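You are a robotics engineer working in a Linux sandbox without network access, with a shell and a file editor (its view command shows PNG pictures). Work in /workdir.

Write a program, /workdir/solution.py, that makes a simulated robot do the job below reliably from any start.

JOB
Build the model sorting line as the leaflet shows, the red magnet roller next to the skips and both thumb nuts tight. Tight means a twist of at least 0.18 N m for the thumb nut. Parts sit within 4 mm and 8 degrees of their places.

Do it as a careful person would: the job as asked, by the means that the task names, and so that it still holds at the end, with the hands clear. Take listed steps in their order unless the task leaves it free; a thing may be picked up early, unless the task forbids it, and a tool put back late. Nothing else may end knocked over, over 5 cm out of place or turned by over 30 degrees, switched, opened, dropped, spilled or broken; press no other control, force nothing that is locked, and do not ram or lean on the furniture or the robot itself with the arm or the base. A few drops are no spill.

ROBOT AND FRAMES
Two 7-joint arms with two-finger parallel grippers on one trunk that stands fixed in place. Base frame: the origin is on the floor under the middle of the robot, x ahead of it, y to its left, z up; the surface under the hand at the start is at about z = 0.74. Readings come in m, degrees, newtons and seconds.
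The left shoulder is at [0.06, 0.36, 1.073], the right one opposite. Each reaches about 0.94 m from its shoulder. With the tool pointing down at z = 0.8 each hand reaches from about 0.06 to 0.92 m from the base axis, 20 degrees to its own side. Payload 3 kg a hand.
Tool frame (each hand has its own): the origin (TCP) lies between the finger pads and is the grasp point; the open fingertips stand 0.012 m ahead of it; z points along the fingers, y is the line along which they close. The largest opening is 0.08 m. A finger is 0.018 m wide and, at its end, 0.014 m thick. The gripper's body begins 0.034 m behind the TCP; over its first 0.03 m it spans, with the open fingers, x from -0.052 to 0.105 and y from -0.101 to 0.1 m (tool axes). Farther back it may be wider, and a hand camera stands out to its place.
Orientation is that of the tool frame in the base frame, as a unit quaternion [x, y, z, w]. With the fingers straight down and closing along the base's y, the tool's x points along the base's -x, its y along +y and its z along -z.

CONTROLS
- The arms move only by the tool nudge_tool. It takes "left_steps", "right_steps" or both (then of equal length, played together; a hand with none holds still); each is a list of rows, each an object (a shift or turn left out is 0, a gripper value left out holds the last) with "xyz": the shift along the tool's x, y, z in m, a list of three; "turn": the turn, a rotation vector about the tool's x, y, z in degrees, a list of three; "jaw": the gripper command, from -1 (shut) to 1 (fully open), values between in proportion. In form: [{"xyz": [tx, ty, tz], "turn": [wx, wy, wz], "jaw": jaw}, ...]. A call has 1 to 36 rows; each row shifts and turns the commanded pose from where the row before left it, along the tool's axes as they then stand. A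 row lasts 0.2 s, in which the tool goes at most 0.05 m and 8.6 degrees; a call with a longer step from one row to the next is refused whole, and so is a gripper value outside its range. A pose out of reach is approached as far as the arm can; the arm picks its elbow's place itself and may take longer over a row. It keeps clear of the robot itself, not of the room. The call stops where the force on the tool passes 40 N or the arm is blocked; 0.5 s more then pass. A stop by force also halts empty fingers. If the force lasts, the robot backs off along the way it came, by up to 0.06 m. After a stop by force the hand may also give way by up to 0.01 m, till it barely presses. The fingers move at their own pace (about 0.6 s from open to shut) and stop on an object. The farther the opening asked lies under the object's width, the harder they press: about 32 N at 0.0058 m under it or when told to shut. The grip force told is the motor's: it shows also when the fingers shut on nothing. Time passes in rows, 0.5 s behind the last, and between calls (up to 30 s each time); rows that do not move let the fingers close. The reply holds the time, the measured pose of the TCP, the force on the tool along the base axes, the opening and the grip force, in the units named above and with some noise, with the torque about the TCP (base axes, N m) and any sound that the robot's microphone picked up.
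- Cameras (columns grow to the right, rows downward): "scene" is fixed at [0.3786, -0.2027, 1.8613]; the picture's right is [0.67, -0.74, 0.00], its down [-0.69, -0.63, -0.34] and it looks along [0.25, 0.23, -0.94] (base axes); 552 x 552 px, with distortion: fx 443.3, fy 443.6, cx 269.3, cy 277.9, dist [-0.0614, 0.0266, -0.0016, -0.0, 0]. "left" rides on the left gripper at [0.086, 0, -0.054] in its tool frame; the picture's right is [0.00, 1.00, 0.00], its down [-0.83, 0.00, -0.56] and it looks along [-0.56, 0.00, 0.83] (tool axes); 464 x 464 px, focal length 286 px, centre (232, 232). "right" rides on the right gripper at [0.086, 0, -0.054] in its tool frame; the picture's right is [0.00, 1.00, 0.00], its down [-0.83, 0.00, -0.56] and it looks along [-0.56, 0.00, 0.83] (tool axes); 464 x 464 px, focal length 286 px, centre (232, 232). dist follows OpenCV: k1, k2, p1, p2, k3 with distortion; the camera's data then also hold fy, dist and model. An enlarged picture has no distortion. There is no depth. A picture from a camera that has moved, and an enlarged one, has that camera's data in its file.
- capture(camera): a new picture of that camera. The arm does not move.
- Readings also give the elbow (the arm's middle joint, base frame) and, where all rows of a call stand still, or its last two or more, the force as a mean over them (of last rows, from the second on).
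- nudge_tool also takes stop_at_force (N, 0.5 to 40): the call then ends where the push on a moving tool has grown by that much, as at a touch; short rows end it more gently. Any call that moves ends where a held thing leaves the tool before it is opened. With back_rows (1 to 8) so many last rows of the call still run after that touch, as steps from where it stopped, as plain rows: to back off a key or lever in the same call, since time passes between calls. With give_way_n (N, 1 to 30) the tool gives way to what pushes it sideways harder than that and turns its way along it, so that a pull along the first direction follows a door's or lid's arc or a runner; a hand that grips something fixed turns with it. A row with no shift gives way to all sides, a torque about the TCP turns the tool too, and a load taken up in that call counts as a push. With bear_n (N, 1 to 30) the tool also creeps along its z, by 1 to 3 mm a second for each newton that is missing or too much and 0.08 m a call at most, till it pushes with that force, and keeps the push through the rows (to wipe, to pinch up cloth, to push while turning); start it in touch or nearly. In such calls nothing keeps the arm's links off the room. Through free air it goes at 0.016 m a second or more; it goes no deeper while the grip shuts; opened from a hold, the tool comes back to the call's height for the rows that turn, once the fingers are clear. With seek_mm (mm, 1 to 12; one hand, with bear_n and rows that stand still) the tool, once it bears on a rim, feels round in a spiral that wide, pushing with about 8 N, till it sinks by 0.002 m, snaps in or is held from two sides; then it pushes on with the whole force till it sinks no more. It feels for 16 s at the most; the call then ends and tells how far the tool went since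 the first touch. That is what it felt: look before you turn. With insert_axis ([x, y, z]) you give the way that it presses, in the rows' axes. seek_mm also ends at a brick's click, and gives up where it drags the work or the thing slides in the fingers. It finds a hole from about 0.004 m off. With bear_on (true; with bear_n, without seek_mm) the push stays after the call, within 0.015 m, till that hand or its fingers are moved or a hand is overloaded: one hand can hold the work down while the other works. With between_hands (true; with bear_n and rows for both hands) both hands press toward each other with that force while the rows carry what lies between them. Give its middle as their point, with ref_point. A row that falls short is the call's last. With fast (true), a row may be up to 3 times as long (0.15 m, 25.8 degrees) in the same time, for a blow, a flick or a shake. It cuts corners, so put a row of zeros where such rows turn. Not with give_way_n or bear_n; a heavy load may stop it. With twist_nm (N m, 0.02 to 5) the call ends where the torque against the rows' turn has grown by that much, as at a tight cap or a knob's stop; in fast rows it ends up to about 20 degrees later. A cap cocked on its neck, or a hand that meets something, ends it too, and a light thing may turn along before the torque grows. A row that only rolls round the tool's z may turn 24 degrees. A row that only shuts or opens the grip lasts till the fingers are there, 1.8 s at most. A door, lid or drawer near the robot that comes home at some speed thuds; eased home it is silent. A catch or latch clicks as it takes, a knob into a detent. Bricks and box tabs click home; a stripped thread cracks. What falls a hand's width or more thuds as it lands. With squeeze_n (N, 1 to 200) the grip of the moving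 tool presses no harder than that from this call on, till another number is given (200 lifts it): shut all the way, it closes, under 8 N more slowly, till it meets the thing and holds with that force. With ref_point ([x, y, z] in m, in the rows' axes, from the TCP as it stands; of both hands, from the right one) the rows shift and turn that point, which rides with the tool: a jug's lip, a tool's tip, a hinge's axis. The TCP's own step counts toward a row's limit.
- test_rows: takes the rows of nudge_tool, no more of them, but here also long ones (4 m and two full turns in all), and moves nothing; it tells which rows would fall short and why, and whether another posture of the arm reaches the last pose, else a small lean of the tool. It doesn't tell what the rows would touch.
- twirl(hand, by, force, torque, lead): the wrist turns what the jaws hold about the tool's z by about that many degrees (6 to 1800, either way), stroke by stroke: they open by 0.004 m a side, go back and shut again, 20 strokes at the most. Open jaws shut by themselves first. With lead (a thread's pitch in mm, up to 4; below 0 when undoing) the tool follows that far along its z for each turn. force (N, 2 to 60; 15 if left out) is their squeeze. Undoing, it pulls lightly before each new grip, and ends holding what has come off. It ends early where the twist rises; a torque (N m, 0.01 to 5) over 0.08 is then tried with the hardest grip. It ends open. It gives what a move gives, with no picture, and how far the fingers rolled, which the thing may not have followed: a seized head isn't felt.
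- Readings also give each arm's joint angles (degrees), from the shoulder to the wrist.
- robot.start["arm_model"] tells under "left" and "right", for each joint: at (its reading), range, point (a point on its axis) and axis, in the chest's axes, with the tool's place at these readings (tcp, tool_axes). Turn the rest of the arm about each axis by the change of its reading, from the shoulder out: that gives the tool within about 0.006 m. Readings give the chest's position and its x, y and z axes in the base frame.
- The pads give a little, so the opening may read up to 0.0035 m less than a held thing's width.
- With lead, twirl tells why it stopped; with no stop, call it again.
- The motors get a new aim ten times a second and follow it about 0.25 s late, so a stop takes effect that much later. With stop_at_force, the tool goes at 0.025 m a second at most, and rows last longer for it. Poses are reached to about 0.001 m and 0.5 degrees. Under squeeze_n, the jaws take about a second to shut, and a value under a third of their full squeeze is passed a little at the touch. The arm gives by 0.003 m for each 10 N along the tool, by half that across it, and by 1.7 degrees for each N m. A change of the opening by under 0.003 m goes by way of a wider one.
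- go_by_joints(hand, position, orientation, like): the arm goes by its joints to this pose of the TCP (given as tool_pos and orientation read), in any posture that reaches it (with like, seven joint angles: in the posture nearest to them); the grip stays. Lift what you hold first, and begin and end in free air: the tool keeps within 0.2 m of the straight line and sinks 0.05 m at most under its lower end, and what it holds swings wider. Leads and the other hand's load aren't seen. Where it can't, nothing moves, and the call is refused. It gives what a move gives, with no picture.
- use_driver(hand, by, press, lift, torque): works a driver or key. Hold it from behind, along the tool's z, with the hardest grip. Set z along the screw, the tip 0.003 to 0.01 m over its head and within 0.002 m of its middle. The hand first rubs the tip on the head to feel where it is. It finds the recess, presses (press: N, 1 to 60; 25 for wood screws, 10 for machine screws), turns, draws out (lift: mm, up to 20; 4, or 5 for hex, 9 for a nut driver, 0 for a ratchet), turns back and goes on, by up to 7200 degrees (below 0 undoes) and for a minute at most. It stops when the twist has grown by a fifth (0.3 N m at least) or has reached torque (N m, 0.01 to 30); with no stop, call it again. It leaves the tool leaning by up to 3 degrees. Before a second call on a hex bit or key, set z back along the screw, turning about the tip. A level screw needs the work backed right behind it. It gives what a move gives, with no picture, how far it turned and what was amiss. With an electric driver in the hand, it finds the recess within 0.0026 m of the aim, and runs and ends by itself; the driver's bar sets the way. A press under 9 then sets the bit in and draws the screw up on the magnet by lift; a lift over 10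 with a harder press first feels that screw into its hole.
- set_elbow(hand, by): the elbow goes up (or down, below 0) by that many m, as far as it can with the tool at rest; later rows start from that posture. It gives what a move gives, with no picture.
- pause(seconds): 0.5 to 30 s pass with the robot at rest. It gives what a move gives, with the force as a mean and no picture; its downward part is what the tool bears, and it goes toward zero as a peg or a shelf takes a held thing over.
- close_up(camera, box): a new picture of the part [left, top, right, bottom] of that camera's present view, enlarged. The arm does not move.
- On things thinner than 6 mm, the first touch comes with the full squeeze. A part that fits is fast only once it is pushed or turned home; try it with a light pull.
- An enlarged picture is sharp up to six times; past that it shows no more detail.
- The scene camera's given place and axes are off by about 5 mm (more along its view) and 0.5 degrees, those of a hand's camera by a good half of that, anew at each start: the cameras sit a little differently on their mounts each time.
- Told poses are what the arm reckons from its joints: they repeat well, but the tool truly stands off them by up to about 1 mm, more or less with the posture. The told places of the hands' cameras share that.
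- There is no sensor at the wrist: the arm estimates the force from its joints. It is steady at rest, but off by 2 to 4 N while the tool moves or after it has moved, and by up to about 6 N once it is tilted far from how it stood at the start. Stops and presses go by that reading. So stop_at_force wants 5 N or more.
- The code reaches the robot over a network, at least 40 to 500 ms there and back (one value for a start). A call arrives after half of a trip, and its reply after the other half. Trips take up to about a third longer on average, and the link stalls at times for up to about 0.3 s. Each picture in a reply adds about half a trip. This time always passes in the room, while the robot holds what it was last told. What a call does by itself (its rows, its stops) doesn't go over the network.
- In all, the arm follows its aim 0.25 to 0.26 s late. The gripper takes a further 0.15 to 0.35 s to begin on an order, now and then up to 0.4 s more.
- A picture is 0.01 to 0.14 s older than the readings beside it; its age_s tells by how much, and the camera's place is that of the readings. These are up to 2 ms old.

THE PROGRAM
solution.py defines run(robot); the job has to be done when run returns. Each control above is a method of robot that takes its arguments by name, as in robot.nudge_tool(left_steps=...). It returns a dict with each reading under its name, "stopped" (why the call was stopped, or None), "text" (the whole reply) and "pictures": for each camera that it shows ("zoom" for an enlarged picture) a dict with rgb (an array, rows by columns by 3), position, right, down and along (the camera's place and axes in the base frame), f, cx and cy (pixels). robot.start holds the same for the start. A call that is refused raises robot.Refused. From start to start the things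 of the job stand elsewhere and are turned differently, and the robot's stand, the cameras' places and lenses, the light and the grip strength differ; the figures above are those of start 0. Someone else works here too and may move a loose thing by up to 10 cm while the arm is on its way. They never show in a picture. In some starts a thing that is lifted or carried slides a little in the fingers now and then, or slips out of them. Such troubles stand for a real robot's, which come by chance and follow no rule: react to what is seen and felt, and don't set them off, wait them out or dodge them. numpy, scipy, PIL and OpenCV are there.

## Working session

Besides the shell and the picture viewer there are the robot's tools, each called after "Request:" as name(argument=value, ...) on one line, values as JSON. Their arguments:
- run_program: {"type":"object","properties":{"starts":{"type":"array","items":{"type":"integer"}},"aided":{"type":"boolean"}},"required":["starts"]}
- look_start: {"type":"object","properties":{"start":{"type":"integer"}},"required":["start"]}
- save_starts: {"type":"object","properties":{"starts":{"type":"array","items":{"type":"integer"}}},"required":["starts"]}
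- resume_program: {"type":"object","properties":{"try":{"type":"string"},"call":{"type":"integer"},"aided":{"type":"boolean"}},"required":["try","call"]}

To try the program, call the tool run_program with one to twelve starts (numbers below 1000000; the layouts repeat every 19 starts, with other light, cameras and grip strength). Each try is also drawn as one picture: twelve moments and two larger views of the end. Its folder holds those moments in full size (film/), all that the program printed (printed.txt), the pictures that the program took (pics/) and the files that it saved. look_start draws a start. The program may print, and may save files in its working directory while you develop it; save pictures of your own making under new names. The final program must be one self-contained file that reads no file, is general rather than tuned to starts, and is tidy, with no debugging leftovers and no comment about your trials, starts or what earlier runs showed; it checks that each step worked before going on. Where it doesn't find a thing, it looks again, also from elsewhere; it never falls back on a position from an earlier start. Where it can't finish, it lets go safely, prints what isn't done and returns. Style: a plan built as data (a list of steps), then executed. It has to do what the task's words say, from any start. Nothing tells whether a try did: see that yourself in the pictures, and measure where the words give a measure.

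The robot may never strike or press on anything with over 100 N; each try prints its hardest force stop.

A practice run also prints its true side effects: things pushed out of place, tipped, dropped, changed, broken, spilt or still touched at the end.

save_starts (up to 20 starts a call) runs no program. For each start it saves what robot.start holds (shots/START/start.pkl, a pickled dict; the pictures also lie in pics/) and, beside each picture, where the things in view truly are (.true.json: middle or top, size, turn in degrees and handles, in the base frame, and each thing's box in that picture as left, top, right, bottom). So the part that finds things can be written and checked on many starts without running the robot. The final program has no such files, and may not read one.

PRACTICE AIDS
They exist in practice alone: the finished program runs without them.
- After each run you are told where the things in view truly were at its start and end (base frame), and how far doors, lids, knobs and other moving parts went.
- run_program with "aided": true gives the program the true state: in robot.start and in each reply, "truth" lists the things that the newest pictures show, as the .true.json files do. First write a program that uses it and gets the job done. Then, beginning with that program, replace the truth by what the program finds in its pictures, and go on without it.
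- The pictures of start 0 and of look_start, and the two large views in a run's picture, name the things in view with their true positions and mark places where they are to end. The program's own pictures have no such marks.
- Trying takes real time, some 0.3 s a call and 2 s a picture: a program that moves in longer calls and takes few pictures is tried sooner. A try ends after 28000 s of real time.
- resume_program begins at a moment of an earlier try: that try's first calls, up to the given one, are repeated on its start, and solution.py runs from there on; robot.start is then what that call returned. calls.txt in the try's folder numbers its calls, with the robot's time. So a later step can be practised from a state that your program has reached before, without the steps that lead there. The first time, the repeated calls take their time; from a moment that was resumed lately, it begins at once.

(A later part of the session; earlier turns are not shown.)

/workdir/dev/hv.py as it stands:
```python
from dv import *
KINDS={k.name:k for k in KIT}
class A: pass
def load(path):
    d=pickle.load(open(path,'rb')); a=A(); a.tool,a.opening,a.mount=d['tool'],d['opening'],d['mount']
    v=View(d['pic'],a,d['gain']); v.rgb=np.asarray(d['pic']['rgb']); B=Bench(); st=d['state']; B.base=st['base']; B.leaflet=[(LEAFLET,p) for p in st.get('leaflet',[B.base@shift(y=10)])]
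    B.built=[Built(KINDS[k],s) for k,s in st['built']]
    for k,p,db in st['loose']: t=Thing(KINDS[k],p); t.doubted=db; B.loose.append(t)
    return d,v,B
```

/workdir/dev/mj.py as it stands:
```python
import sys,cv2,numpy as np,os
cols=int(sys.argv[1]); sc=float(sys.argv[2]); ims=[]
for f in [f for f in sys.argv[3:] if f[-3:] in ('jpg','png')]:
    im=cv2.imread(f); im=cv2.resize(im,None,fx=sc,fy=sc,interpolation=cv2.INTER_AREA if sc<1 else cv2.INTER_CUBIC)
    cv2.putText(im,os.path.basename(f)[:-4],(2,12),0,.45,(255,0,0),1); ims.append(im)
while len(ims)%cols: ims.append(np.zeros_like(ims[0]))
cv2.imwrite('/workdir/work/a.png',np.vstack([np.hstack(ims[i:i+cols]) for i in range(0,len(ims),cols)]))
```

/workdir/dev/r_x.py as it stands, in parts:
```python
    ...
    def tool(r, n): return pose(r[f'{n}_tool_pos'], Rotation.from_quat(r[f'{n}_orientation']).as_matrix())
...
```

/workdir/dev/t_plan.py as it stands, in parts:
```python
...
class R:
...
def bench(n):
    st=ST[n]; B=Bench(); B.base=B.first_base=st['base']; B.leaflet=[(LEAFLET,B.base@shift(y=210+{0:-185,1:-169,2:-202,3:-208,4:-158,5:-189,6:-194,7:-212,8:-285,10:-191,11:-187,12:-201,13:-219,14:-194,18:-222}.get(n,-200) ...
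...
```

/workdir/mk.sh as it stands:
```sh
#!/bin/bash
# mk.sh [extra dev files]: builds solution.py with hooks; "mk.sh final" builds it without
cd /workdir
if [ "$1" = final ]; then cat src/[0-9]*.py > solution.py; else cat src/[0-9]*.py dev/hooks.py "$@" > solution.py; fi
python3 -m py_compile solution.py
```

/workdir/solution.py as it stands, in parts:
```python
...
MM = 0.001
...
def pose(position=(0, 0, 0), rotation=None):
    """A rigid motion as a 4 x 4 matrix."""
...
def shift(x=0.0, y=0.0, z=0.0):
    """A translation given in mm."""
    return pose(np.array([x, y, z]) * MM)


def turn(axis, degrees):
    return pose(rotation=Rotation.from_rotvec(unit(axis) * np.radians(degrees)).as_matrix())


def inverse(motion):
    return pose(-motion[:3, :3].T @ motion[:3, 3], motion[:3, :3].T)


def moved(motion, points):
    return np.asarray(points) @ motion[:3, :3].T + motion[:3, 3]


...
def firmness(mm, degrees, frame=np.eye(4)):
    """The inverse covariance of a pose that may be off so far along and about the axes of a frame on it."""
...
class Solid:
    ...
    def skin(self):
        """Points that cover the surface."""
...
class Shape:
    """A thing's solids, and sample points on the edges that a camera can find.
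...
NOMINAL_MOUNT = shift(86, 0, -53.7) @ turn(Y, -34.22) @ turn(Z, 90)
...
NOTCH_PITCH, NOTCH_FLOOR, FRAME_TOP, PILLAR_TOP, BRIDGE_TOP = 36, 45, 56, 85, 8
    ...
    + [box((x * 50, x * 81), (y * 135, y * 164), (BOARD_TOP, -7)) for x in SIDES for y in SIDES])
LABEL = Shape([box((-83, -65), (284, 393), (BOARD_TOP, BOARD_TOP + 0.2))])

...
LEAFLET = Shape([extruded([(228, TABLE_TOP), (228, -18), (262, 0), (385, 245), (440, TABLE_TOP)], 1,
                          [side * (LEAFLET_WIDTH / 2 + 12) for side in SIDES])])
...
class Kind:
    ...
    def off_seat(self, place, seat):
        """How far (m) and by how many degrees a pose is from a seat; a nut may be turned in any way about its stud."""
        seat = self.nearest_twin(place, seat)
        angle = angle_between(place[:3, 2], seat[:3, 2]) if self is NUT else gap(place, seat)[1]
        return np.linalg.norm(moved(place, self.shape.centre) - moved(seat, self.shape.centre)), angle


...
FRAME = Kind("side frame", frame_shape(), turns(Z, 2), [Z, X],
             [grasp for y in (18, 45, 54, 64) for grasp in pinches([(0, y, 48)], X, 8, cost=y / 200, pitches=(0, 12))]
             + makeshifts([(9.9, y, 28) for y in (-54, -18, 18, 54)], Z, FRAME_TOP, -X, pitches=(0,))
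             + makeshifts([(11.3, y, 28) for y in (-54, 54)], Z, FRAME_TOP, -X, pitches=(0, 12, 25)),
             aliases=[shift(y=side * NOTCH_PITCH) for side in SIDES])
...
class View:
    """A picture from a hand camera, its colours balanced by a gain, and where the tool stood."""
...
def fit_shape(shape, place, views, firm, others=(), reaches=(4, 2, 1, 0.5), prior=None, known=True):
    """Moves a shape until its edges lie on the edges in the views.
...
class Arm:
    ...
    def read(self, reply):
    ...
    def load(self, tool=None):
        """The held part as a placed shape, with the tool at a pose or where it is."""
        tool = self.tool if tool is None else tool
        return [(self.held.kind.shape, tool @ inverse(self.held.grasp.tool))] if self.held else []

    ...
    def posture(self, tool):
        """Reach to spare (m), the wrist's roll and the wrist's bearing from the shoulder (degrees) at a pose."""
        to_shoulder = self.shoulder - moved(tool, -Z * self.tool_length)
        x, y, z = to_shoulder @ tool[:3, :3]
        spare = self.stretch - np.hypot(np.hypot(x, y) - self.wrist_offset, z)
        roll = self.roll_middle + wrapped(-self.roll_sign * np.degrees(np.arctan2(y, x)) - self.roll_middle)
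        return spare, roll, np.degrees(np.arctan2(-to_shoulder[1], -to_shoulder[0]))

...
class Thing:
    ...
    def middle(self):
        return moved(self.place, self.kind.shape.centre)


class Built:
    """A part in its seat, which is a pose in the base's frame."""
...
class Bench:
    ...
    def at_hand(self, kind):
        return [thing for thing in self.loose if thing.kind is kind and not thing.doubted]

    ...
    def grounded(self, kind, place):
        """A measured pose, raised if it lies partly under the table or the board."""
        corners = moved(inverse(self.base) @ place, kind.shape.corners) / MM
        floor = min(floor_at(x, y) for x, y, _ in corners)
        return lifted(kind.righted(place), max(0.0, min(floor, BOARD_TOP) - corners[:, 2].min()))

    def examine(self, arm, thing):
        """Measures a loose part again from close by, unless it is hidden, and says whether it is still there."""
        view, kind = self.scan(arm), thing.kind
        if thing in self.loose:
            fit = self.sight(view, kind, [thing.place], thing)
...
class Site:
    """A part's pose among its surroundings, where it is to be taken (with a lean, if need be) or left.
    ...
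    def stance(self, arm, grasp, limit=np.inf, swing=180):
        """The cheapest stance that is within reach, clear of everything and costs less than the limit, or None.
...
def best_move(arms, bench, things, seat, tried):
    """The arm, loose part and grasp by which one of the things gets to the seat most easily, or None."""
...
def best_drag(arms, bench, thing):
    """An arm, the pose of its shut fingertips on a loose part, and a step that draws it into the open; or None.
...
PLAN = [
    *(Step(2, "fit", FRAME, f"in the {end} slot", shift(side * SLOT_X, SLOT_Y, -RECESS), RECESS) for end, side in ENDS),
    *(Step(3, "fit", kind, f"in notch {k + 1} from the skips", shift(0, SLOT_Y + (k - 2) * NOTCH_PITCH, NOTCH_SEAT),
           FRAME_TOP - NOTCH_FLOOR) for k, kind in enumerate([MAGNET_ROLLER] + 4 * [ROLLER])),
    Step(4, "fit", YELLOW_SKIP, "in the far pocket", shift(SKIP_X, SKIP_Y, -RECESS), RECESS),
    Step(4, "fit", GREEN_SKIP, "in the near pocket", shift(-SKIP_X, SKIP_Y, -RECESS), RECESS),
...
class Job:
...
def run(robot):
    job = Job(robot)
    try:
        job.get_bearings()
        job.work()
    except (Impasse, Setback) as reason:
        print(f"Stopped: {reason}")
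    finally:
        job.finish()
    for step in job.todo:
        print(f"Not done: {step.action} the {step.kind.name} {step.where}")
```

View /workdir/work/a.png

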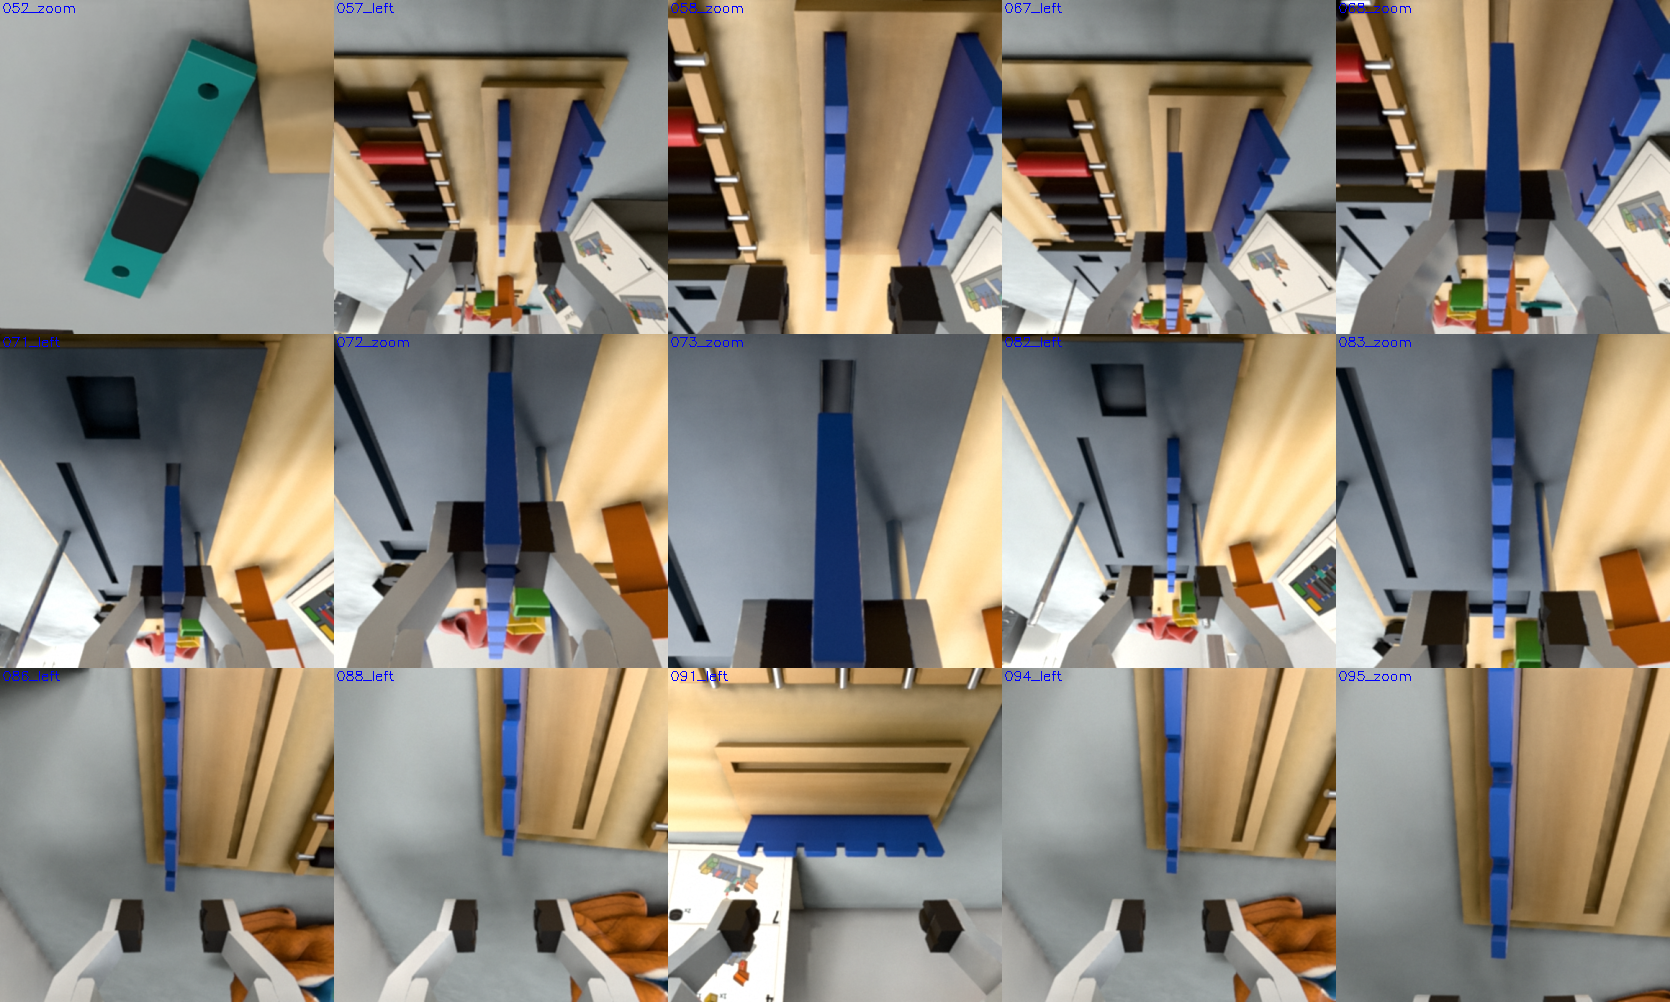

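```bash
cd /workdir && cat > dev/t_fr.py <<'EOF'
import sys, json, types, cv2, numpy as np
sys.path.insert(0, '/workdir/work')
from final_046 import *
np.set_printoptions(precision=3, suppress=True)
P = '/workdir/runs/046_start296/pics/'
def view_of(n):
    j = json.load(open(P + n + '.json')); cam = pose(j['position'], np.c_[j['right'], j['down'], j['along']])
    u, _, vt = np.linalg.svd(cam[:3, :3]); cam[:3, :3] = u @ vt
    arm = types.SimpleNamespace(tool=cam @ inverse(NOMINAL_MOUNT), mount=NOMINAL_MOUNT, opening=0.08 if n == '091_left' else 0.028)
    j['rgb'] = cv2.imread(P + n + '.png')[:, :, ::-1]
    return View(j, arm, np.ones(3))
K = FRAME; c = K.shape.centre; true = pose((0.878, 0.225, 0.779 - c[2]))
for n in ('086_left', '088_left', '091_left', '094_left', '095_zoom'):
    v = view_of(n); print(n, 'tool', v.tool[:3, 3], v.tool[:3, 2], v.tool[:3, 0])
    for name, st in (('true', true), ('+36', true @ shift(y=36)), ('-36', true @ shift(y=-36)), ('over', true @ K.over)):
        f = fit_shape(K.shape, st, [v], firmness(2.5, 2.5, pose(c)), [])
        print('   ', name, f'{f.evidence * 1e3:.0f}/{f.support:.2f}', (moved(f.place, c) - moved(true, c)) * 1e3, f.place[:3, 2])
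EOF
python3 dev/t_fr.py; sed -n 1,25p dev/t_plan.py; grep -n "skin" solution.py; grep -n "def close_up" -A14 solution.py; grep -n "def ways_to_take" -A42 solution.py
```

```text
086_left tool [0.871 0.268 0.868] [ 0.109 -0.006 -0.994] [-0.006 -1.     0.005]
    true 415/0.97 [-0.538 -0.755  2.096] [-0.059  0.011  0.998]
    +36 345/0.82 [-0.501 35.527  1.856] [-0.059 -0.     0.998]
    -36 303/0.94 [ -0.49  -36.941   1.565] [-0.059 -0.028  0.998]
    over 371/0.94 [-0.429  0.449  1.092] [ 0.058 -0.013 -0.998]
088_left tool [0.87  0.303 0.87 ] [ 0.163 -0.005 -0.987] [-0.001 -1.     0.005]
    true 256/0.86 [ 0.009 -0.661  1.793] [-0.089  0.008  0.996]
    +36 114/0.66 [ 0.02  35.983  1.311] [-0.081 -0.035  0.996]
    -36 153/0.81 [  0.203 -36.697  -0.582] [-0.089  0.011  0.996]
    over -52/0.41 [-0.974  0.311  0.273] [ 0.042 -0.004 -0.999]
091_left tool [0.831 0.221 0.887] [ 0.213  0.002 -0.977] [-0.977 -0.003 -0.213]
    true 122/0.62 [0.752 1.721 2.242] [-0.003  0.     1.   ]
    +36 -137/0.37 [ 0.592 37.767  2.27 ] [-0.004 -0.001  1.   ]
    -36 -139/0.37 [  0.133 -34.356   2.558] [-0.002  0.005  1.   ]
    over -72/0.43 [1.116 1.537 1.629] [-0.003  0.003 -1.   ]
094_left tool [0.872 0.289 0.867] [ 0.103 -0.002 -0.995] [ 0.    -1.     0.002]
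    true 384/0.99 [-0.497 -0.507  1.321] [-0.05   0.007  0.999]
    +36 226/0.78 [-0.524 35.951  1.752] [-0.046 -0.01   0.999]
    -36 267/0.96 [ -0.45  -36.276   0.535] [-0.051  0.005  0.999]
    over 342/0.96 [-0.461  0.333  0.919] [ 0.047 -0.013 -0.999]
095_zoom tool [0.872 0.289 0.867] [ 0.103 -0.001 -0.995] [-0.    -1.     0.001]
    true 355/0.95 [-0.595 -0.865  2.456] [-0.051  0.016  0.999]
    +36 200/0.77 [-0.525 36.061  1.58 ] [-0.044 -0.011  0.999]
    -36 234/0.90 [ -0.516 -36.535   0.816] [-0.051  0.016  0.999]
    over 293/0.89 [-0.499  0.419  1.395] [ 0.049 -0.02  -0.999]
from hv import *
import glob,time
from multiprocessing import Pool
class R:
    def __init__(s,n): s.start=pickle.load(open(f'/workdir/shots/{n}/start.pkl','rb'))
ST=pickle.load(open('/workdir/work/states.pkl','rb'))
def bench(n):
    st=ST[n]; B=Bench(); B.base=B.first_base=st['base']; B.leaflet=[(LEAFLET,B.base@shift(y=210+{0:-185,1:-169,2:-202,3:-208,4:-158,5:-189,6:-194,7:-212,8:-285,10:-191,11:-187,12:-201,13:-219,14:-194,18:-222}.get(n,-200)))]; B.loose=[Thing(KINDS[k],p) for k,p,_ in st['loose']]; return B
def one(n):
    job=Job(R(n)); job.bench=B=bench(n); out=[]; t=time.time()
    for i,st in enumerate(PLAN[:15]):
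        goal=Site(B,st.kind,B.base@st.seat); best=best_move(job.arms,B,B.at_hand(st.kind),B.base@st.seat,[])
        if best is None:
            thing=B.at_hand(st.kind)[0]; out.append(f'  {i} {st.kind.name} NONE at {thing.middle} up {thing.place[2,:3]} roundabout {(m:=roundabout(job.arms,B,[thing],B.base@st.seat,[])) and (m.arm.name,m.grasp.tool[:3,3],m.cost)}')
        else:
            arm,thing,g,_=best; take=Site(B,st.kind,thing.place,thing).stance(arm,g); leave=goal.stance(arm,g)
            if take.cost+leave.cost+g.cost>VERB:
                out.append(f'  {i} {st.kind.name} {arm.name} at {g.tool[:3,3]*1e3} z {g.tool[:3,2].round(1)} w{g.width*1e3:.0f} take {take.cost:.1f} tilt {angle_between(take.tool[:3,2],-Z):.0f} str {arm.strain(take.tool):.1f} o{take.opening*1e3:.0f} | leave {leave.cost:.1f} tilt {angle_between(leave.tool[:3,2],-Z):.0f} o{leave.opening*1e3:.0f}')
        B.loose.remove(thing); B.built.append(Built(st.kind,st.seat))
    return f'layout {n} {time.time()-t:.0f}s\n'+'\n'.join(out)
VERB=float(os.environ.get('VERB',2.5))
if __name__=='__main__':
    for t in Pool(2).imap(one,list(map(int,sys.argv[1:])) or sorted(ST)): print(t,flush=True)
139:    def skin(self):
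243:            skin = moved(place, solid.skin) if len(near) else None
245:                points = skin[((skin > self.low[index] - least) & (skin < self.high[index] + least)).all(axis=1)]
625:        points = np.vstack([solid.skin[::3] for solid in shape.solids if solid.paint == paint])
1485:    skin = np.vstack([moved(thing.place, solid.skin) for solid in shape.solids])
1493:        spot[2] = skin[np.linalg.norm((skin - spot)[:, :2], axis=1) < 12 * MM, 2].max()
1004:    def close_up(self, view, points):
1005-        """An enlarged picture of the part of the view round the points, exposed like the view."""
1006-        pixels = np.clip(view.project(points)[0], 0, view.size)
1007-        half = int(np.clip(np.ptp(pixels, axis=0).max() * 0.55 + 8, 39, view.size.min() / 2))
1008-        if half > 0.36 * view.size.min():
1009-            return view
1010-        middle = (pixels.min(axis=0) + pixels.max(axis=0)) / 2
1011-        left, top = (int(value) - half for value in np.clip(middle, half, view.size - half))
1012-        box_px = [left, top, left + 2 * half, top + 2 * half]
1013-        picture = self.robot.close_up(camera=self.name, box=box_px)["pictures"]["zoom"]
1014-        exposure = view.smooth[top:top + 2 * half, left:left + 2 * half].mean() / (picture["rgb"] * self.gain).mean()
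1015-        return View(picture, self, self.gain * exposure)
1016-
1017-    def calibrate(self, view, base):
1018-        """Finds how the camera sits, from the open pads and the level base; returns the base's fit."""
1452:def ways_to_take(arms, bench, thing, tried):
1453-    """Every arm and grasp by which a loose part can be taken at all, the easiest first."""
1454-    source, moves = Site(bench, thing.kind, thing.place, thing), []
1455-    for arm, grasp in itertools.product(arms, thing.kind.grasps):
1456-        stance = source.stance(arm, grasp)
1457-        if stance:
1458-            moves.append(Move(arm, thing, grasp, stance.cost + grasp_cost(grasp, tried)))
1459-    return sorted(moves, key=lambda move: move.cost)
1460-
1461-
1462-def spare_stance(bench, arm, held, ups, margin):
1463-    """An easy stance that puts a held part down where there is room, with the first direction up that can be."""
1464-    best = None
1465-    for up in ups:
1466-        if angle_between(held.grasp.tool[:3, 2], -up) < STEEPEST + 1 and best is None:
1467-            for place in bench.spare_places(held.kind, up):
1468-                limit = best.cost - 0.5 if best else np.inf
1469-                best = Site(bench, held.kind, place, margin=margin).stance(arm, held.grasp, limit) or best
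1470-    return best
1471-
1472-
1473-def best_drag(arms, bench, thing):
1474-    """An arm, the pose of its shut fingertips on a loose part, and a step that draws it into the open; or None.
1475-
1476-    A side frame that leans where there is no open ground is drawn by its raised edge onto what it leans on.
1477-    """
1478-    def merit(step, rise=4):
1479-        place = lifted(thing.place, rise)
1480-        gaps = [others.clearance([(shape, pose(step * part) @ place)], 40 * MM) for part in (0.5, 1)]
1481-        reach = max(arm.posture(pose(thing.middle + step) @ DOWN)[0] for arm in arms)
1482-        return gaps[1] + 1.5 * min(0, reach - 30 * MM) if min(gaps) > 0 else -np.inf
1483-
1484-    shape, others = thing.kind.shape, Obstacles(bench.standing(thing))
1485-    skin = np.vstack([moved(thing.place, solid.skin) for solid in shape.solids])
1486-    steps = [moved(turn(Z, yaw), X * mm * MM) for mm in (12, 25, 45) for yaw in range(0, 360, 30)]
1487-    pulls = [(merit(step), step, -6) for step in steps]
1488-    if thing.kind is FRAME and FRAME.off_rest(thing.place) > 10:
1489-        uphill = unit(FRAME.upper_side(thing.place) * (-1, -1, 0)) * 45 * MM
1490-        pulls.append((min(merit(uphill, 25), 10 * MM), uphill, 18))
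1491-    for _, step, ahead in sorted((pull for pull in pulls if pull[0] > -np.inf), key=lambda pull: -pull[0])[:16]:
1492-        spot = thing.middle + unit(step) * ahead * MM
1493-        spot[2] = skin[np.linalg.norm((skin - spot)[:, :2], axis=1) < 12 * MM, 2].max()
1494-        tools = [(arm, pose(spot) @ turn(Y, -lean) @ turn(Z, yaw) @ DOWN @ shift(z=-12))
```

```bash
cd /workdir && cat > dev/t_fr2.py <<'EOF'
from t_plan import *
job=Job(R(11)); arm=job.arms[1]
for ly in (23, 40, 55):
  for name,tilt,dz,flip in (('true',0,0,0),('t3',-3.4,2,0),('t5',-5.1,2,0),('t+3',3,0,0),('over',-3.4,1,1),('y36',-3.4,2,2),('y-36',-3.4,2,3)):
    B=bench(11); B.leaflet=[(LEAFLET,B.base@shift(y=ly))]; fr=sorted(B.at_hand(FRAME),key=lambda t:t.middle[0]); B.loose.remove(fr[0]); B.built.append(Built(FRAME,PLAN[0].seat)); th=fr[1]
    c=FRAME.shape.centre; th.place=pose((0.8775,0.2245+(0,0,.036,-.036)[flip],0.779+dz*MM))@turn(Y,tilt)@pose(-c)@(FRAME.over if flip==1 else np.eye(4))
    s=Site(B,FRAME,th.place,th,margin=2); out=[]
    for g in FRAME.grasps[:14]:
        st=s.stance(arm,g)
        if st: out.append(f'y{g.tool[1,3]*1e3:.0f}/p{g.tool[1,2]:.1f}:{st.cost:.1f}@{st.tool[1,3]:.3f},z{st.tool[0,2]:.2f},sp{arm.posture(st.tool)[0]*1e3:.0f},r{arm.posture(st.tool)[1]:.0f}')
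    print(ly,name,out[:5],len(out))
print(len(FRAME.grasps), B.base[:3,3], arm.shoulder)
EOF
cd dev && timeout 60 python3 t_fr2.py; cd ..; sed -n 136,150p solution.py; grep -h "leaflet y" runs/035_start163/log.txt; grep "TAKE" runs/035_start163/log.txt | head -2
```

```text
23 true ['y19/p-0.2:2.1@0.243,z0.10,sp7,r-87', 'y18/p0.0:2.2@0.242,z0.10,sp3,r-81', 'y17/p0.2:3.4@0.207,z0.15,sp14,r95', 'y17/p0.2:2.9@0.207,z0.15,sp14,r-85', 'y18/p0.0:2.8@0.242,z0.10,sp3,r99'] 14
23 t3 ['y19/p-0.2:1.2@0.243,z0.16,sp19,r-88', 'y18/p0.0:1.3@0.242,z0.16,sp15,r-81', 'y17/p0.2:2.0@0.207,z0.16,sp14,r95', 'y17/p0.2:1.5@0.207,z0.16,sp14,r-85', 'y18/p0.0:1.8@0.207,z0.16,sp9,r-78'] 14
23 t5 ['y19/p-0.2:1.2@0.243,z0.19,sp24,r-88', 'y18/p0.0:1.1@0.242,z0.19,sp21,r-81', 'y17/p0.2:1.7@0.242,z0.19,sp13,r-75', 'y17/p0.2:1.2@0.207,z0.19,sp20,r-85', 'y18/p0.0:1.3@0.207,z0.19,sp15,r-78'] 14
23 t+3 ['y19/p-0.2:3.4@0.243,z0.10,sp9,r-87', 'y18/p0.0:3.5@0.242,z0.10,sp5,r-81', 'y17/p0.2:4.2@0.207,z0.10,sp4,r96', 'y17/p0.2:3.8@0.207,z0.10,sp4,r-84', 'y18/p0.0:4.1@0.242,z0.10,sp5,r99'] 12
23 over [] 0
23 y36 ['y19/p-0.2:1.2@0.279,z0.16,sp22,r-90', 'y18/p0.0:1.0@0.279,z0.16,sp20,r-84', 'y17/p0.2:1.6@0.243,z0.16,sp19,r92', 'y17/p0.2:1.2@0.243,z0.16,sp19,r-88', 'y18/p0.0:1.3@0.242,z0.16,sp15,r-81'] 14
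23 y-36 ['y19/p-0.2:1.5@0.207,z0.16,sp14,r-85', 'y18/p0.0:1.8@0.207,z0.16,sp9,r-78', 'y17/p0.2:2.6@0.171,z0.16,sp8,r98', 'y17/p0.2:2.0@0.171,z0.16,sp8,r-82', 'y18/p0.0:2.5@0.207,z0.16,sp9,r102'] 14
40 true ['y19/p-0.2:2.1@0.243,z0.10,sp7,r-87', 'y18/p0.0:2.2@0.242,z0.10,sp3,r-81', 'y17/p0.2:3.4@0.207,z0.15,sp14,r95', 'y17/p0.2:2.9@0.207,z0.15,sp14,r-85', 'y18/p0.0:2.8@0.242,z0.10,sp3,r99'] 14
40 t3 ['y19/p-0.2:1.2@0.243,z0.16,sp19,r-88', 'y18/p0.0:1.3@0.242,z0.16,sp15,r-81', 'y17/p0.2:2.0@0.207,z0.16,sp14,r95', 'y17/p0.2:1.5@0.207,z0.16,sp14,r-85', 'y18/p0.0:1.8@0.207,z0.16,sp9,r-78'] 14
40 t5 ['y19/p-0.2:1.2@0.243,z0.19,sp24,r-88', 'y18/p0.0:1.1@0.242,z0.19,sp21,r-81', 'y17/p0.2:1.7@0.242,z0.19,sp13,r-75', 'y17/p0.2:1.2@0.207,z0.19,sp20,r-85', 'y18/p0.0:1.3@0.207,z0.19,sp15,r-78'] 14
40 t+3 ['y19/p-0.2:3.4@0.243,z0.10,sp9,r-87', 'y18/p0.0:3.5@0.242,z0.10,sp5,r-81', 'y17/p0.2:4.2@0.207,z0.10,sp4,r96', 'y17/p0.2:3.8@0.207,z0.10,sp4,r-84', 'y18/p0.0:4.1@0.242,z0.10,sp5,r99'] 12
40 over [] 0
40 y36 ['y19/p-0.2:1.2@0.279,z0.16,sp22,r-90', 'y18/p0.0:1.0@0.279,z0.16,sp20,r-84', 'y17/p0.2:1.6@0.243,z0.16,sp19,r92', 'y17/p0.2:1.2@0.243,z0.16,sp19,r-88', 'y18/p0.0:1.3@0.242,z0.16,sp15,r-81'] 14
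40 y-36 ['y19/p-0.2:1.5@0.207,z0.16,sp14,r-85', 'y18/p0.0:1.8@0.207,z0.16,sp9,r-78', 'y17/p0.2:2.6@0.171,z0.16,sp8,r98', 'y17/p0.2:2.0@0.171,z0.16,sp8,r-82', 'y18/p0.0:2.5@0.207,z0.16,sp9,r102'] 14
55 true ['y19/p-0.2:2.1@0.243,z0.10,sp7,r-87', 'y18/p0.0:2.2@0.242,z0.10,sp3,r-81', 'y17/p0.2:3.4@0.207,z0.15,sp14,r95', 'y17/p0.2:2.9@0.207,z0.15,sp14,r-85', 'y18/p0.0:2.8@0.242,z0.10,sp3,r99'] 14
55 t3 ['y19/p-0.2:1.2@0.243,z0.16,sp19,r-88', 'y18/p0.0:1.3@0.242,z0.16,sp15,r-81', 'y17/p0.2:2.0@0.207,z0.16,sp14,r95', 'y17/p0.2:1.5@0.207,z0.16,sp14,r-85', 'y18/p0.0:1.8@0.207,z0.16,sp9,r-78'] 14
55 t5 ['y19/p-0.2:1.2@0.243,z0.19,sp24,r-88', 'y18/p0.0:1.1@0.242,z0.19,sp21,r-81', 'y17/p0.2:1.7@0.242,z0.19,sp13,r-75', 'y17/p0.2:1.2@0.207,z0.19,sp20,r-85', 'y18/p0.0:1.3@0.207,z0.19,sp15,r-78'] 14
55 t+3 ['y19/p-0.2:3.4@0.243,z0.10,sp9,r-87', 'y18/p0.0:3.5@0.242,z0.10,sp5,r-81', 'y17/p0.2:4.2@0.207,z0.10,sp4,r96', 'y17/p0.2:3.8@0.207,z0.10,sp4,r-84', 'y18/p0.0:4.1@0.242,z0.10,sp5,r99'] 12
55 over [] 0
55 y36 ['y19/p-0.2:1.2@0.279,z0.16,sp22,r-90', 'y18/p0.0:1.0@0.279,z0.16,sp20,r-84', 'y17/p0.2:1.6@0.243,z0.16,sp19,r92', 'y17/p0.2:1.2@0.243,z0.16,sp19,r-88', 'y18/p0.0:1.3@0.242,z0.16,sp15,r-81'] 14
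55 y-36 ['y19/p-0.2:1.5@0.207,z0.16,sp14,r-85', 'y18/p0.0:1.8@0.207,z0.16,sp9,r-78', 'y17/p0.2:2.6@0.171,z0.16,sp8,r98', 'y17/p0.2:2.0@0.171,z0.16,sp8,r-82', 'y18/p0.0:2.5@0.207,z0.16,sp9,r102'] 14
52 [ 0.7   -0.067  0.763] [0.06  0.36  1.073]
        return enter < leave

    def skin(self):
        """Points that cover the surface."""
        patches, spacing = [], 3 * MM
        for triangle in self.triangles:
            sides = np.linalg.norm(triangle - np.roll(triangle, 1, axis=0), axis=1)
            a, b, apex = np.roll(triangle, 1 - sides.argmin(), axis=0)
            for level in np.linspace(0, 1, int(sides.max() / spacing) + 2):
                across = np.linspace(0, 1, int(sides.min() * level / spacing) + 2)[:, None]
                patches.append(apex + level * (a + across * (b - a) - apex))
        points = np.vstack([self.corners] + patches)
        return points[np.unique(np.round(points / (0.7 * spacing)).astype(int), axis=0, return_index=True)[1]]

[19] leaflet y 28
[43] TAKE left side frame [121.9  292.64  14.22] grasp [ 0.   64.83 47.91] x [ 0.    0.98 -0.21] z [ 0.   -0.21 -0.98] cost 2.3 cpu 25 real 167 sim 74.1
[66] TAKE left side frame [178.72 291.88  14.83] grasp [ 0. 45. 48.] x [ 0. -1.  0.] z [ 0.  0. -1.] cost 2.7 cpu 31 real 253 sim 119.8
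```

```bash
cd /workdir && cp -r src work/src_046 && python3 - <<'EOF'
import glob
def sub(old, new):
    hits = [f for f in glob.glob('src/[0-9]*.py') if old in open(f).read()]
    assert len(hits) == 1 and open(hits[0]).read().count(old) == 1, (old, hits)
    s = open(hits[0]).read(); open(hits[0], 'w').write(s.replace(old, new))
sub('''        """A measured pose, raised if it lies partly under the table or the board."""
''', '''        """A measured pose, raised if it lies partly under the table or the board.

        A side frame in its rack stands as the slot holds it, for its tilt and its notches mislead when seen end-on.
        """
        x, y, z = moved(inverse(self.base) @ place, kind.shape.centre) / MM
        if kind is FRAME and abs(place[2, 2]) > 0.9 and (abs(np.subtract((x, y, z), RACKED)) < (38, 45, 6)).all():
            y -= NOTCH_PITCH * round((y - RACKED[1]) / NOTCH_PITCH)
            return self.base @ shift(x, y, z) @ pose(-kind.shape.centre)
''')
sub('''LABEL = Shape(''', '''RACKED = (150, 292, 15)  # the point midway between the middles of two side frames that stand in their rack
LABEL = Shape(''')
sub('''        spot[2] = skin[np.linalg.norm((skin - spot)[:, :2], axis=1) < 12 * MM, 2].max()
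''', '''        heights = skin[np.linalg.norm((skin - spot)[:, :2], axis=1) < 12 * MM, 2]
        if not len(heights):
            continue
        spot[2] = heights.max()
''')
sub("    except (Impasse, Setback) as reason:\n", "    except Exception as reason:\n")
EOF
./mk.sh final; cp solution.py work/final_047.py; awk 'length>120' solution.py | wc -l; diff work/final_046.py solution.py | grep -c '^[<>]'
cat > dev/t_fr3.py <<'EOF'
from t_plan import *
job=Job(R(11)); c=FRAME.shape.centre; print(c)
for n in (0,11,16):
    B=bench(n)
    for th in B.at_hand(FRAME):
        p=B.grounded(FRAME,th.place); print(n,(moved(inverse(B.base)@th.place,c)*1e3).round(1),(moved(inverse(B.base)@p,c)*1e3).round(1),p[:3,2].round(3),FRAME.off_seat(p,th.place))
B=bench(11); fr=sorted(B.at_hand(FRAME),key=lambda t:t.middle[0]); B.loose.remove(fr[0]); B.built.append(Built(FRAME,PLAN[0].seat)); th=fr[1]
for tilt,dy,over in ((12,0,0),(-12,.036,0),(4,-.036,1)):
    raw=pose((0.8775,0.2245+dy,0.780))@turn(Y,tilt)@pose(-c)@(FRAME.over if over else np.eye(4))
    th.place=raw; d=best_drag(job.arms,B,th) if tilt==12 else None
    th.place=B.grounded(FRAME,raw); m=best_move(job.arms,B,[th],B.base@PLAN[1].seat,[]); print(tilt,dy,over,th.middle,th.place[:3,2].round(2),m and round(m.cost,1),d is not None)
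EOF
cd dev && timeout 40 python3 t_fr3.py
```

```text
0
17
[0.    0.    0.028]
0 [178.3 293.   16.5] [178.3 293.   16.5] [ 0. -0.  1.] (np.float64(1.4518049907399379e-15), 0.943539990615306)
0 [121.9 292.2  14.8] [121.9 292.2  14.8] [ 0. -0.  1.] (np.float64(1.1443916996305594e-15), 0.1403486567639298)
11 [178.7 291.9  15.2] [178.7 291.9  15.2] [0. 0. 1.] (np.float64(1.1379786002407855e-15), 0.27903413608838246)
11 [122.5 292.8  15.5] [122.5 292.8  15.5] [0. 0. 1.] (np.float64(1.1647424834813783e-15), 0.40933354562469976)
16 [178.4 293.   15.1] [178.4 293.   15.1] [0. 0. 1.] (np.float64(2.5194969927944602e-15), 0.3187895460879762)
16 [123.  292.3  16. ] [123.  292.3  16. ] [0. 0. 1.] (np.float64(2.144196810752504e-15), 0.3637529732694751)
12 0 0 [0.877 0.224 0.78 ] [0. 0. 1.] 2.8 True
-12 0.036 0 [0.877 0.225 0.78 ] [0. 0. 1.] 2.8 False
4 -0.036 1 [0.878 0.224 0.78 ] [0. 0. 1.] 2.8 False
```

Request:
run_program(starts=[315,320,334])

```text
start 315: the program ran to its end; ended at 1084 s after 432 calls; force stops 0; side effects: none; picture: runs/047_start315/film.png
truly, at the start (base frame, m): side frame middle [0.822, 0.225, 0.779], turned -90.0 degrees; pillar middle [0.865, -0.36, 0.79], turned -90.0 degrees; green skip middle [0.78, -0.285, 0.768], turned -90.0 degrees; side frame middle [0.878, 0.225, 0.779], turned -90.0 degrees; pillar middle [0.865, -0.42, 0.79], turned -90.0 degrees; yellow skip middle [0.768, -0.371, 0.768], turned -161.0 degrees; roller middle [0.725, 0.305, 0.762], turned -90.0 degrees; roller middle [0.725, 0.225, 0.762], turned -90.0 degrees; roller middle [0.725, 0.185, 0.762], turned -90.0 degrees; roller middle [0.725, 0.145, 0.762], turned -90.0 degrees; magnet roller middle [0.725, 0.265, 0.762], turned -90.0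 degrees; feed chute middle [0.835, -0.148, 0.798], turned -63.0 degrees; camera bridge middle [0.913, -0.502, 0.756], turned 63.0 degrees; thumb nut middle [0.63, -0.279, 0.756], turned 28.0 degrees; thumb nut middle [0.6, -0.351, 0.751], turned -62.0 degrees; sorting line base middle [0.7, -0.067, 0.809], turned -90.0 degrees
truly, at the end (base frame, m): side frame middle [0.734, -0.061, 0.782], turned -90.0 degrees; pillar middle [0.756, -0.044, 0.806], turned -154.0 degrees; green skip middle [0.668, -0.193, 0.774], turned -90.0 degrees; side frame middle [0.666, -0.061, 0.782], turned 90.0 degrees; pillar middle [0.644, -0.044, 0.806], turned -130.0 degrees; yellow skip middle [0.733, -0.193, 0.774], turned -90.0 degrees; roller middle [0.7, -0.097, 0.802], turned -89.0 degrees; roller middle [0.7, 0.011, 0.802], turned -89.0 degrees; roller middle [0.7, -0.026, 0.802], turned -90.0 degrees; roller middle [0.7, -0.062, 0.802], turned -90.0 degrees; magnet roller middle [0.7, -0.133, 0.802], turned -89.0 degrees; feed chute middle [0.7, 0.059, 0.804], turned -90.0 degrees; camera bridge middle [0.7, -0.043, 0.859], turned 90.0 degrees; thumb nut middle [0.756, -0.043, 0.865], turned -10.0 degrees; thumb nut middle [0.644, -0.043, 0.865], turned -96.0 degrees; recycling station waste flap middle [0.166, 0.558, 0.768], turned to -0.0 degrees (shut 0.0, open 70.0)
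truly, parts that move: recycling station waste flap turns from 0 (shut) to 70 (open) degrees: -0 at the start, -0 to -0 on the way, -0 at the end

start 320: the program ran to its end; ended at 1040 s after 427 calls; force stops 0; side effects: none; picture: runs/047_start320/film.png
truly, at the start (base frame, m): side frame middle [0.772, 0.375, 0.779], turned -90.0 degrees; pillar middle [0.815, -0.21, 0.79], turned -90.0 degrees; green skip middle [0.77, -0.038, 0.768], turned 172.0 degrees; side frame middle [0.828, 0.375, 0.779], turned -90.0 degrees; pillar middle [0.815, -0.27, 0.79], turned -90.0 degrees; yellow skip middle [0.73, -0.21, 0.768], turned -90.0 degrees; roller middle [0.675, 0.455, 0.762], turned -90.0 degrees; roller middle [0.675, 0.375, 0.762], turned -90.0 degrees; roller middle [0.675, 0.335, 0.762], turned -90.0 degrees; roller middle [0.675, 0.295, 0.762], turned -90.0 degrees; magnet roller middle [0.675, 0.415, 0.762], turned -90.0 degrees; feed chute middle [0.882, -0.267, 0.79], turned -109.0 degrees; camera bridge middle [0.717, -0.296, 0.767], turned 70.0 degrees; thumb nut middle [0.618, -0.13, 0.756], turned 149.0 degrees; thumb nut middle [0.669, -0.208, 0.756], turned -90.0 degrees; sorting line base middle [0.65, 0.083, 0.809], turned -90.0 degrees
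truly, at the end (base frame, m): side frame middle [0.615, 0.089, 0.782], turned -90.0 degrees; pillar middle [0.706, 0.108, 0.806], turned -111.0 degrees; green skip middle [0.617, -0.043, 0.774], turned -90.0 degrees; side frame middle [0.684, 0.089, 0.782], turned -90.0 degrees; pillar middle [0.594, 0.108, 0.806], turned -81.0 degrees; yellow skip middle [0.682, -0.043, 0.774], turned -91.0 degrees; roller middle [0.65, 0.052, 0.802], turned -90.0 degrees; roller middle [0.65, 0.161, 0.802], turned -90.0 degrees; roller middle [0.65, 0.124, 0.802], turned -90.0 degrees; roller middle [0.65, 0.089, 0.802], turned -90.0 degrees; magnet roller middle [0.649, 0.016, 0.802], turned -90.0 degrees; feed chute middle [0.65, 0.209, 0.804], turned -90.0 degrees; camera bridge middle [0.65, 0.107, 0.859], turned 90.0 degrees; thumb nut middle [0.705, 0.107, 0.865], turned 118.0 degrees; thumb nut middle [0.593, 0.107, 0.865], turned -138.0 degrees; orange t-shirt middle [0.654, 0.657, 0.77], its own corners (two of the hem, then the upper outer ends) [[0.686, 0.668, 0.748], [0.66, 0.675, 0.741], [0.595, 0.743, 0.741], [0.681, 0.557, 0.742]], the middle of its top edge [0.61, 0.64, 0.742], 22% lying open
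Setback: the yellow skip is not where it was

start 334: the program ran to its end; ended at 1073 s after 440 calls; force stops 0; side effects: none; picture: runs/047_start334/film.png
truly, at the start (base frame, m): side frame middle [0.822, 0.225, 0.779], turned -90.0 degrees; pillar middle [0.865, -0.36, 0.79], turned -90.0 degrees; green skip middle [0.78, -0.285, 0.768], turned -90.0 degrees; side frame middle [0.878, 0.225, 0.779], turned -90.0 degrees; pillar middle [0.865, -0.42, 0.79], turned -90.0 degrees; yellow skip middle [0.768, -0.371, 0.768], turned -161.0 degrees; roller middle [0.725, 0.305, 0.762], turned -90.0 degrees; roller middle [0.725, 0.225, 0.762], turned -90.0 degrees; roller middle [0.725, 0.185, 0.762], turned -90.0 degrees; roller middle [0.725, 0.145, 0.762], turned -90.0 degrees; magnet roller middle [0.725, 0.265, 0.762], turned -90.0 degrees; feed chute middle [0.835, -0.148, 0.798], turned -63.0 degrees; camera bridge middle [0.913, -0.502, 0.756], turned 63.0 degrees; thumb nut middle [0.63, -0.279, 0.756], turned 28.0 degrees; thumb nut middle [0.6, -0.351, 0.751], turned -62.0 degrees; orange t-shirt middle [0.704, 0.507, 0.77], its own corners (two of the hem, then the upper outer ends) [[0.736, 0.518, 0.748], [0.71, 0.525, 0.741], [0.646, 0.593, 0.741], [0.731, 0.407, 0.742]], the middle of its top edge [0.66, 0.49, 0.742], 22% lying open
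truly, at the end (base frame, m): side frame middle [0.734, -0.06, 0.782], turned -90.0 degrees; pillar middle [0.756, -0.042, 0.806], turned -152.0 degrees; green skip middle [0.667, -0.193, 0.774], turned -90.0 degrees; side frame middle [0.666, -0.06, 0.782], turned 90.0 degrees; pillar middle [0.644, -0.042, 0.806], turned -139.0 degrees; yellow skip middle [0.733, -0.193, 0.774], turned -90.0 degrees; roller middle [0.699, -0.097, 0.802], turned -90.0 degrees; roller middle [0.7, 0.011, 0.802], turned -90.0 degrees; roller middle [0.7, -0.025, 0.802], turned -90.0 degrees; roller middle [0.7, -0.061, 0.802], turned -90.0 degrees; magnet roller middle [0.699, -0.132, 0.802], turned -90.0 degrees; feed chute middle [0.7, 0.059, 0.804], turned -90.0 degrees; camera bridge middle [0.7, -0.042, 0.859], turned 90.0 degrees; thumb nut middle [0.756, -0.042, 0.865], turned -8.0 degrees; thumb nut middle [0.644, -0.043, 0.865], turned -87.0 degrees; recycling station waste flap middle [0.166, 0.558, 0.768], turned to -0.0 degrees (shut 0.0, open 70.0)
truly, parts that move: recycling station waste flap turns from 0 (shut) to 70 (open) degrees: -0 at the start, -0 to -0 on the way, -0 at the end
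Setback: no pillar can be taken as it was seen to lie
Setback: the camera bridge does not go in
```

```bash
cd /workdir && cmp solution.py work/final_047.py && cmp solution.py runs/047_start315/solution.py && echo same; grep -l "Not done" runs/04[67]_*/printed.txt; python3 dev/mj.py 5 0.6 $(for d in runs/046_* runs/047_*; do ls $d/film/* | tail -1; done)
```

```text
same
```

View /workdir/work/a.png

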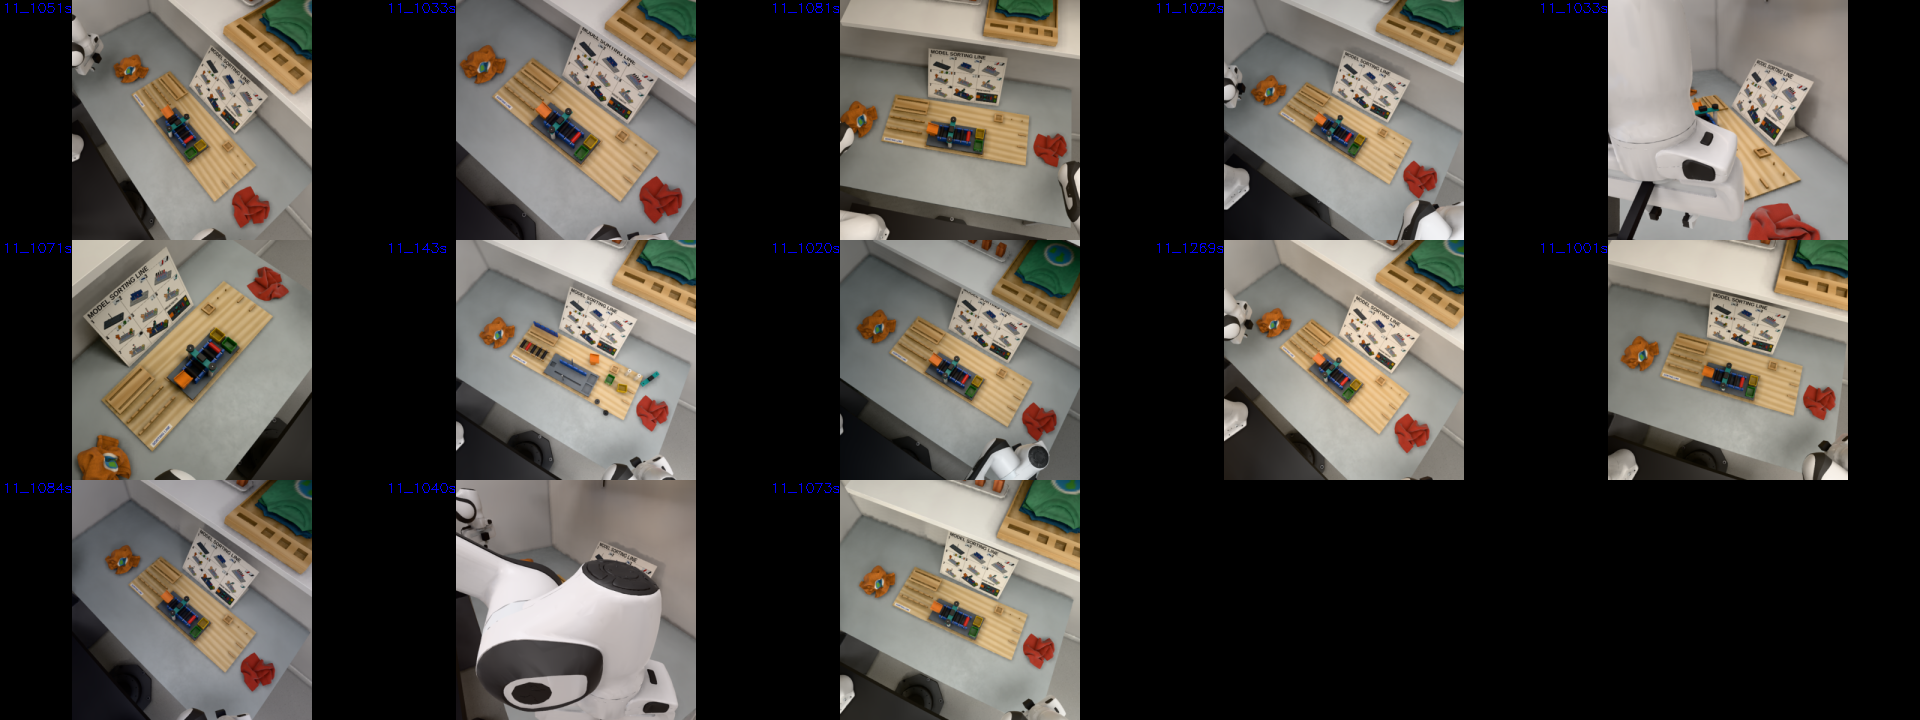

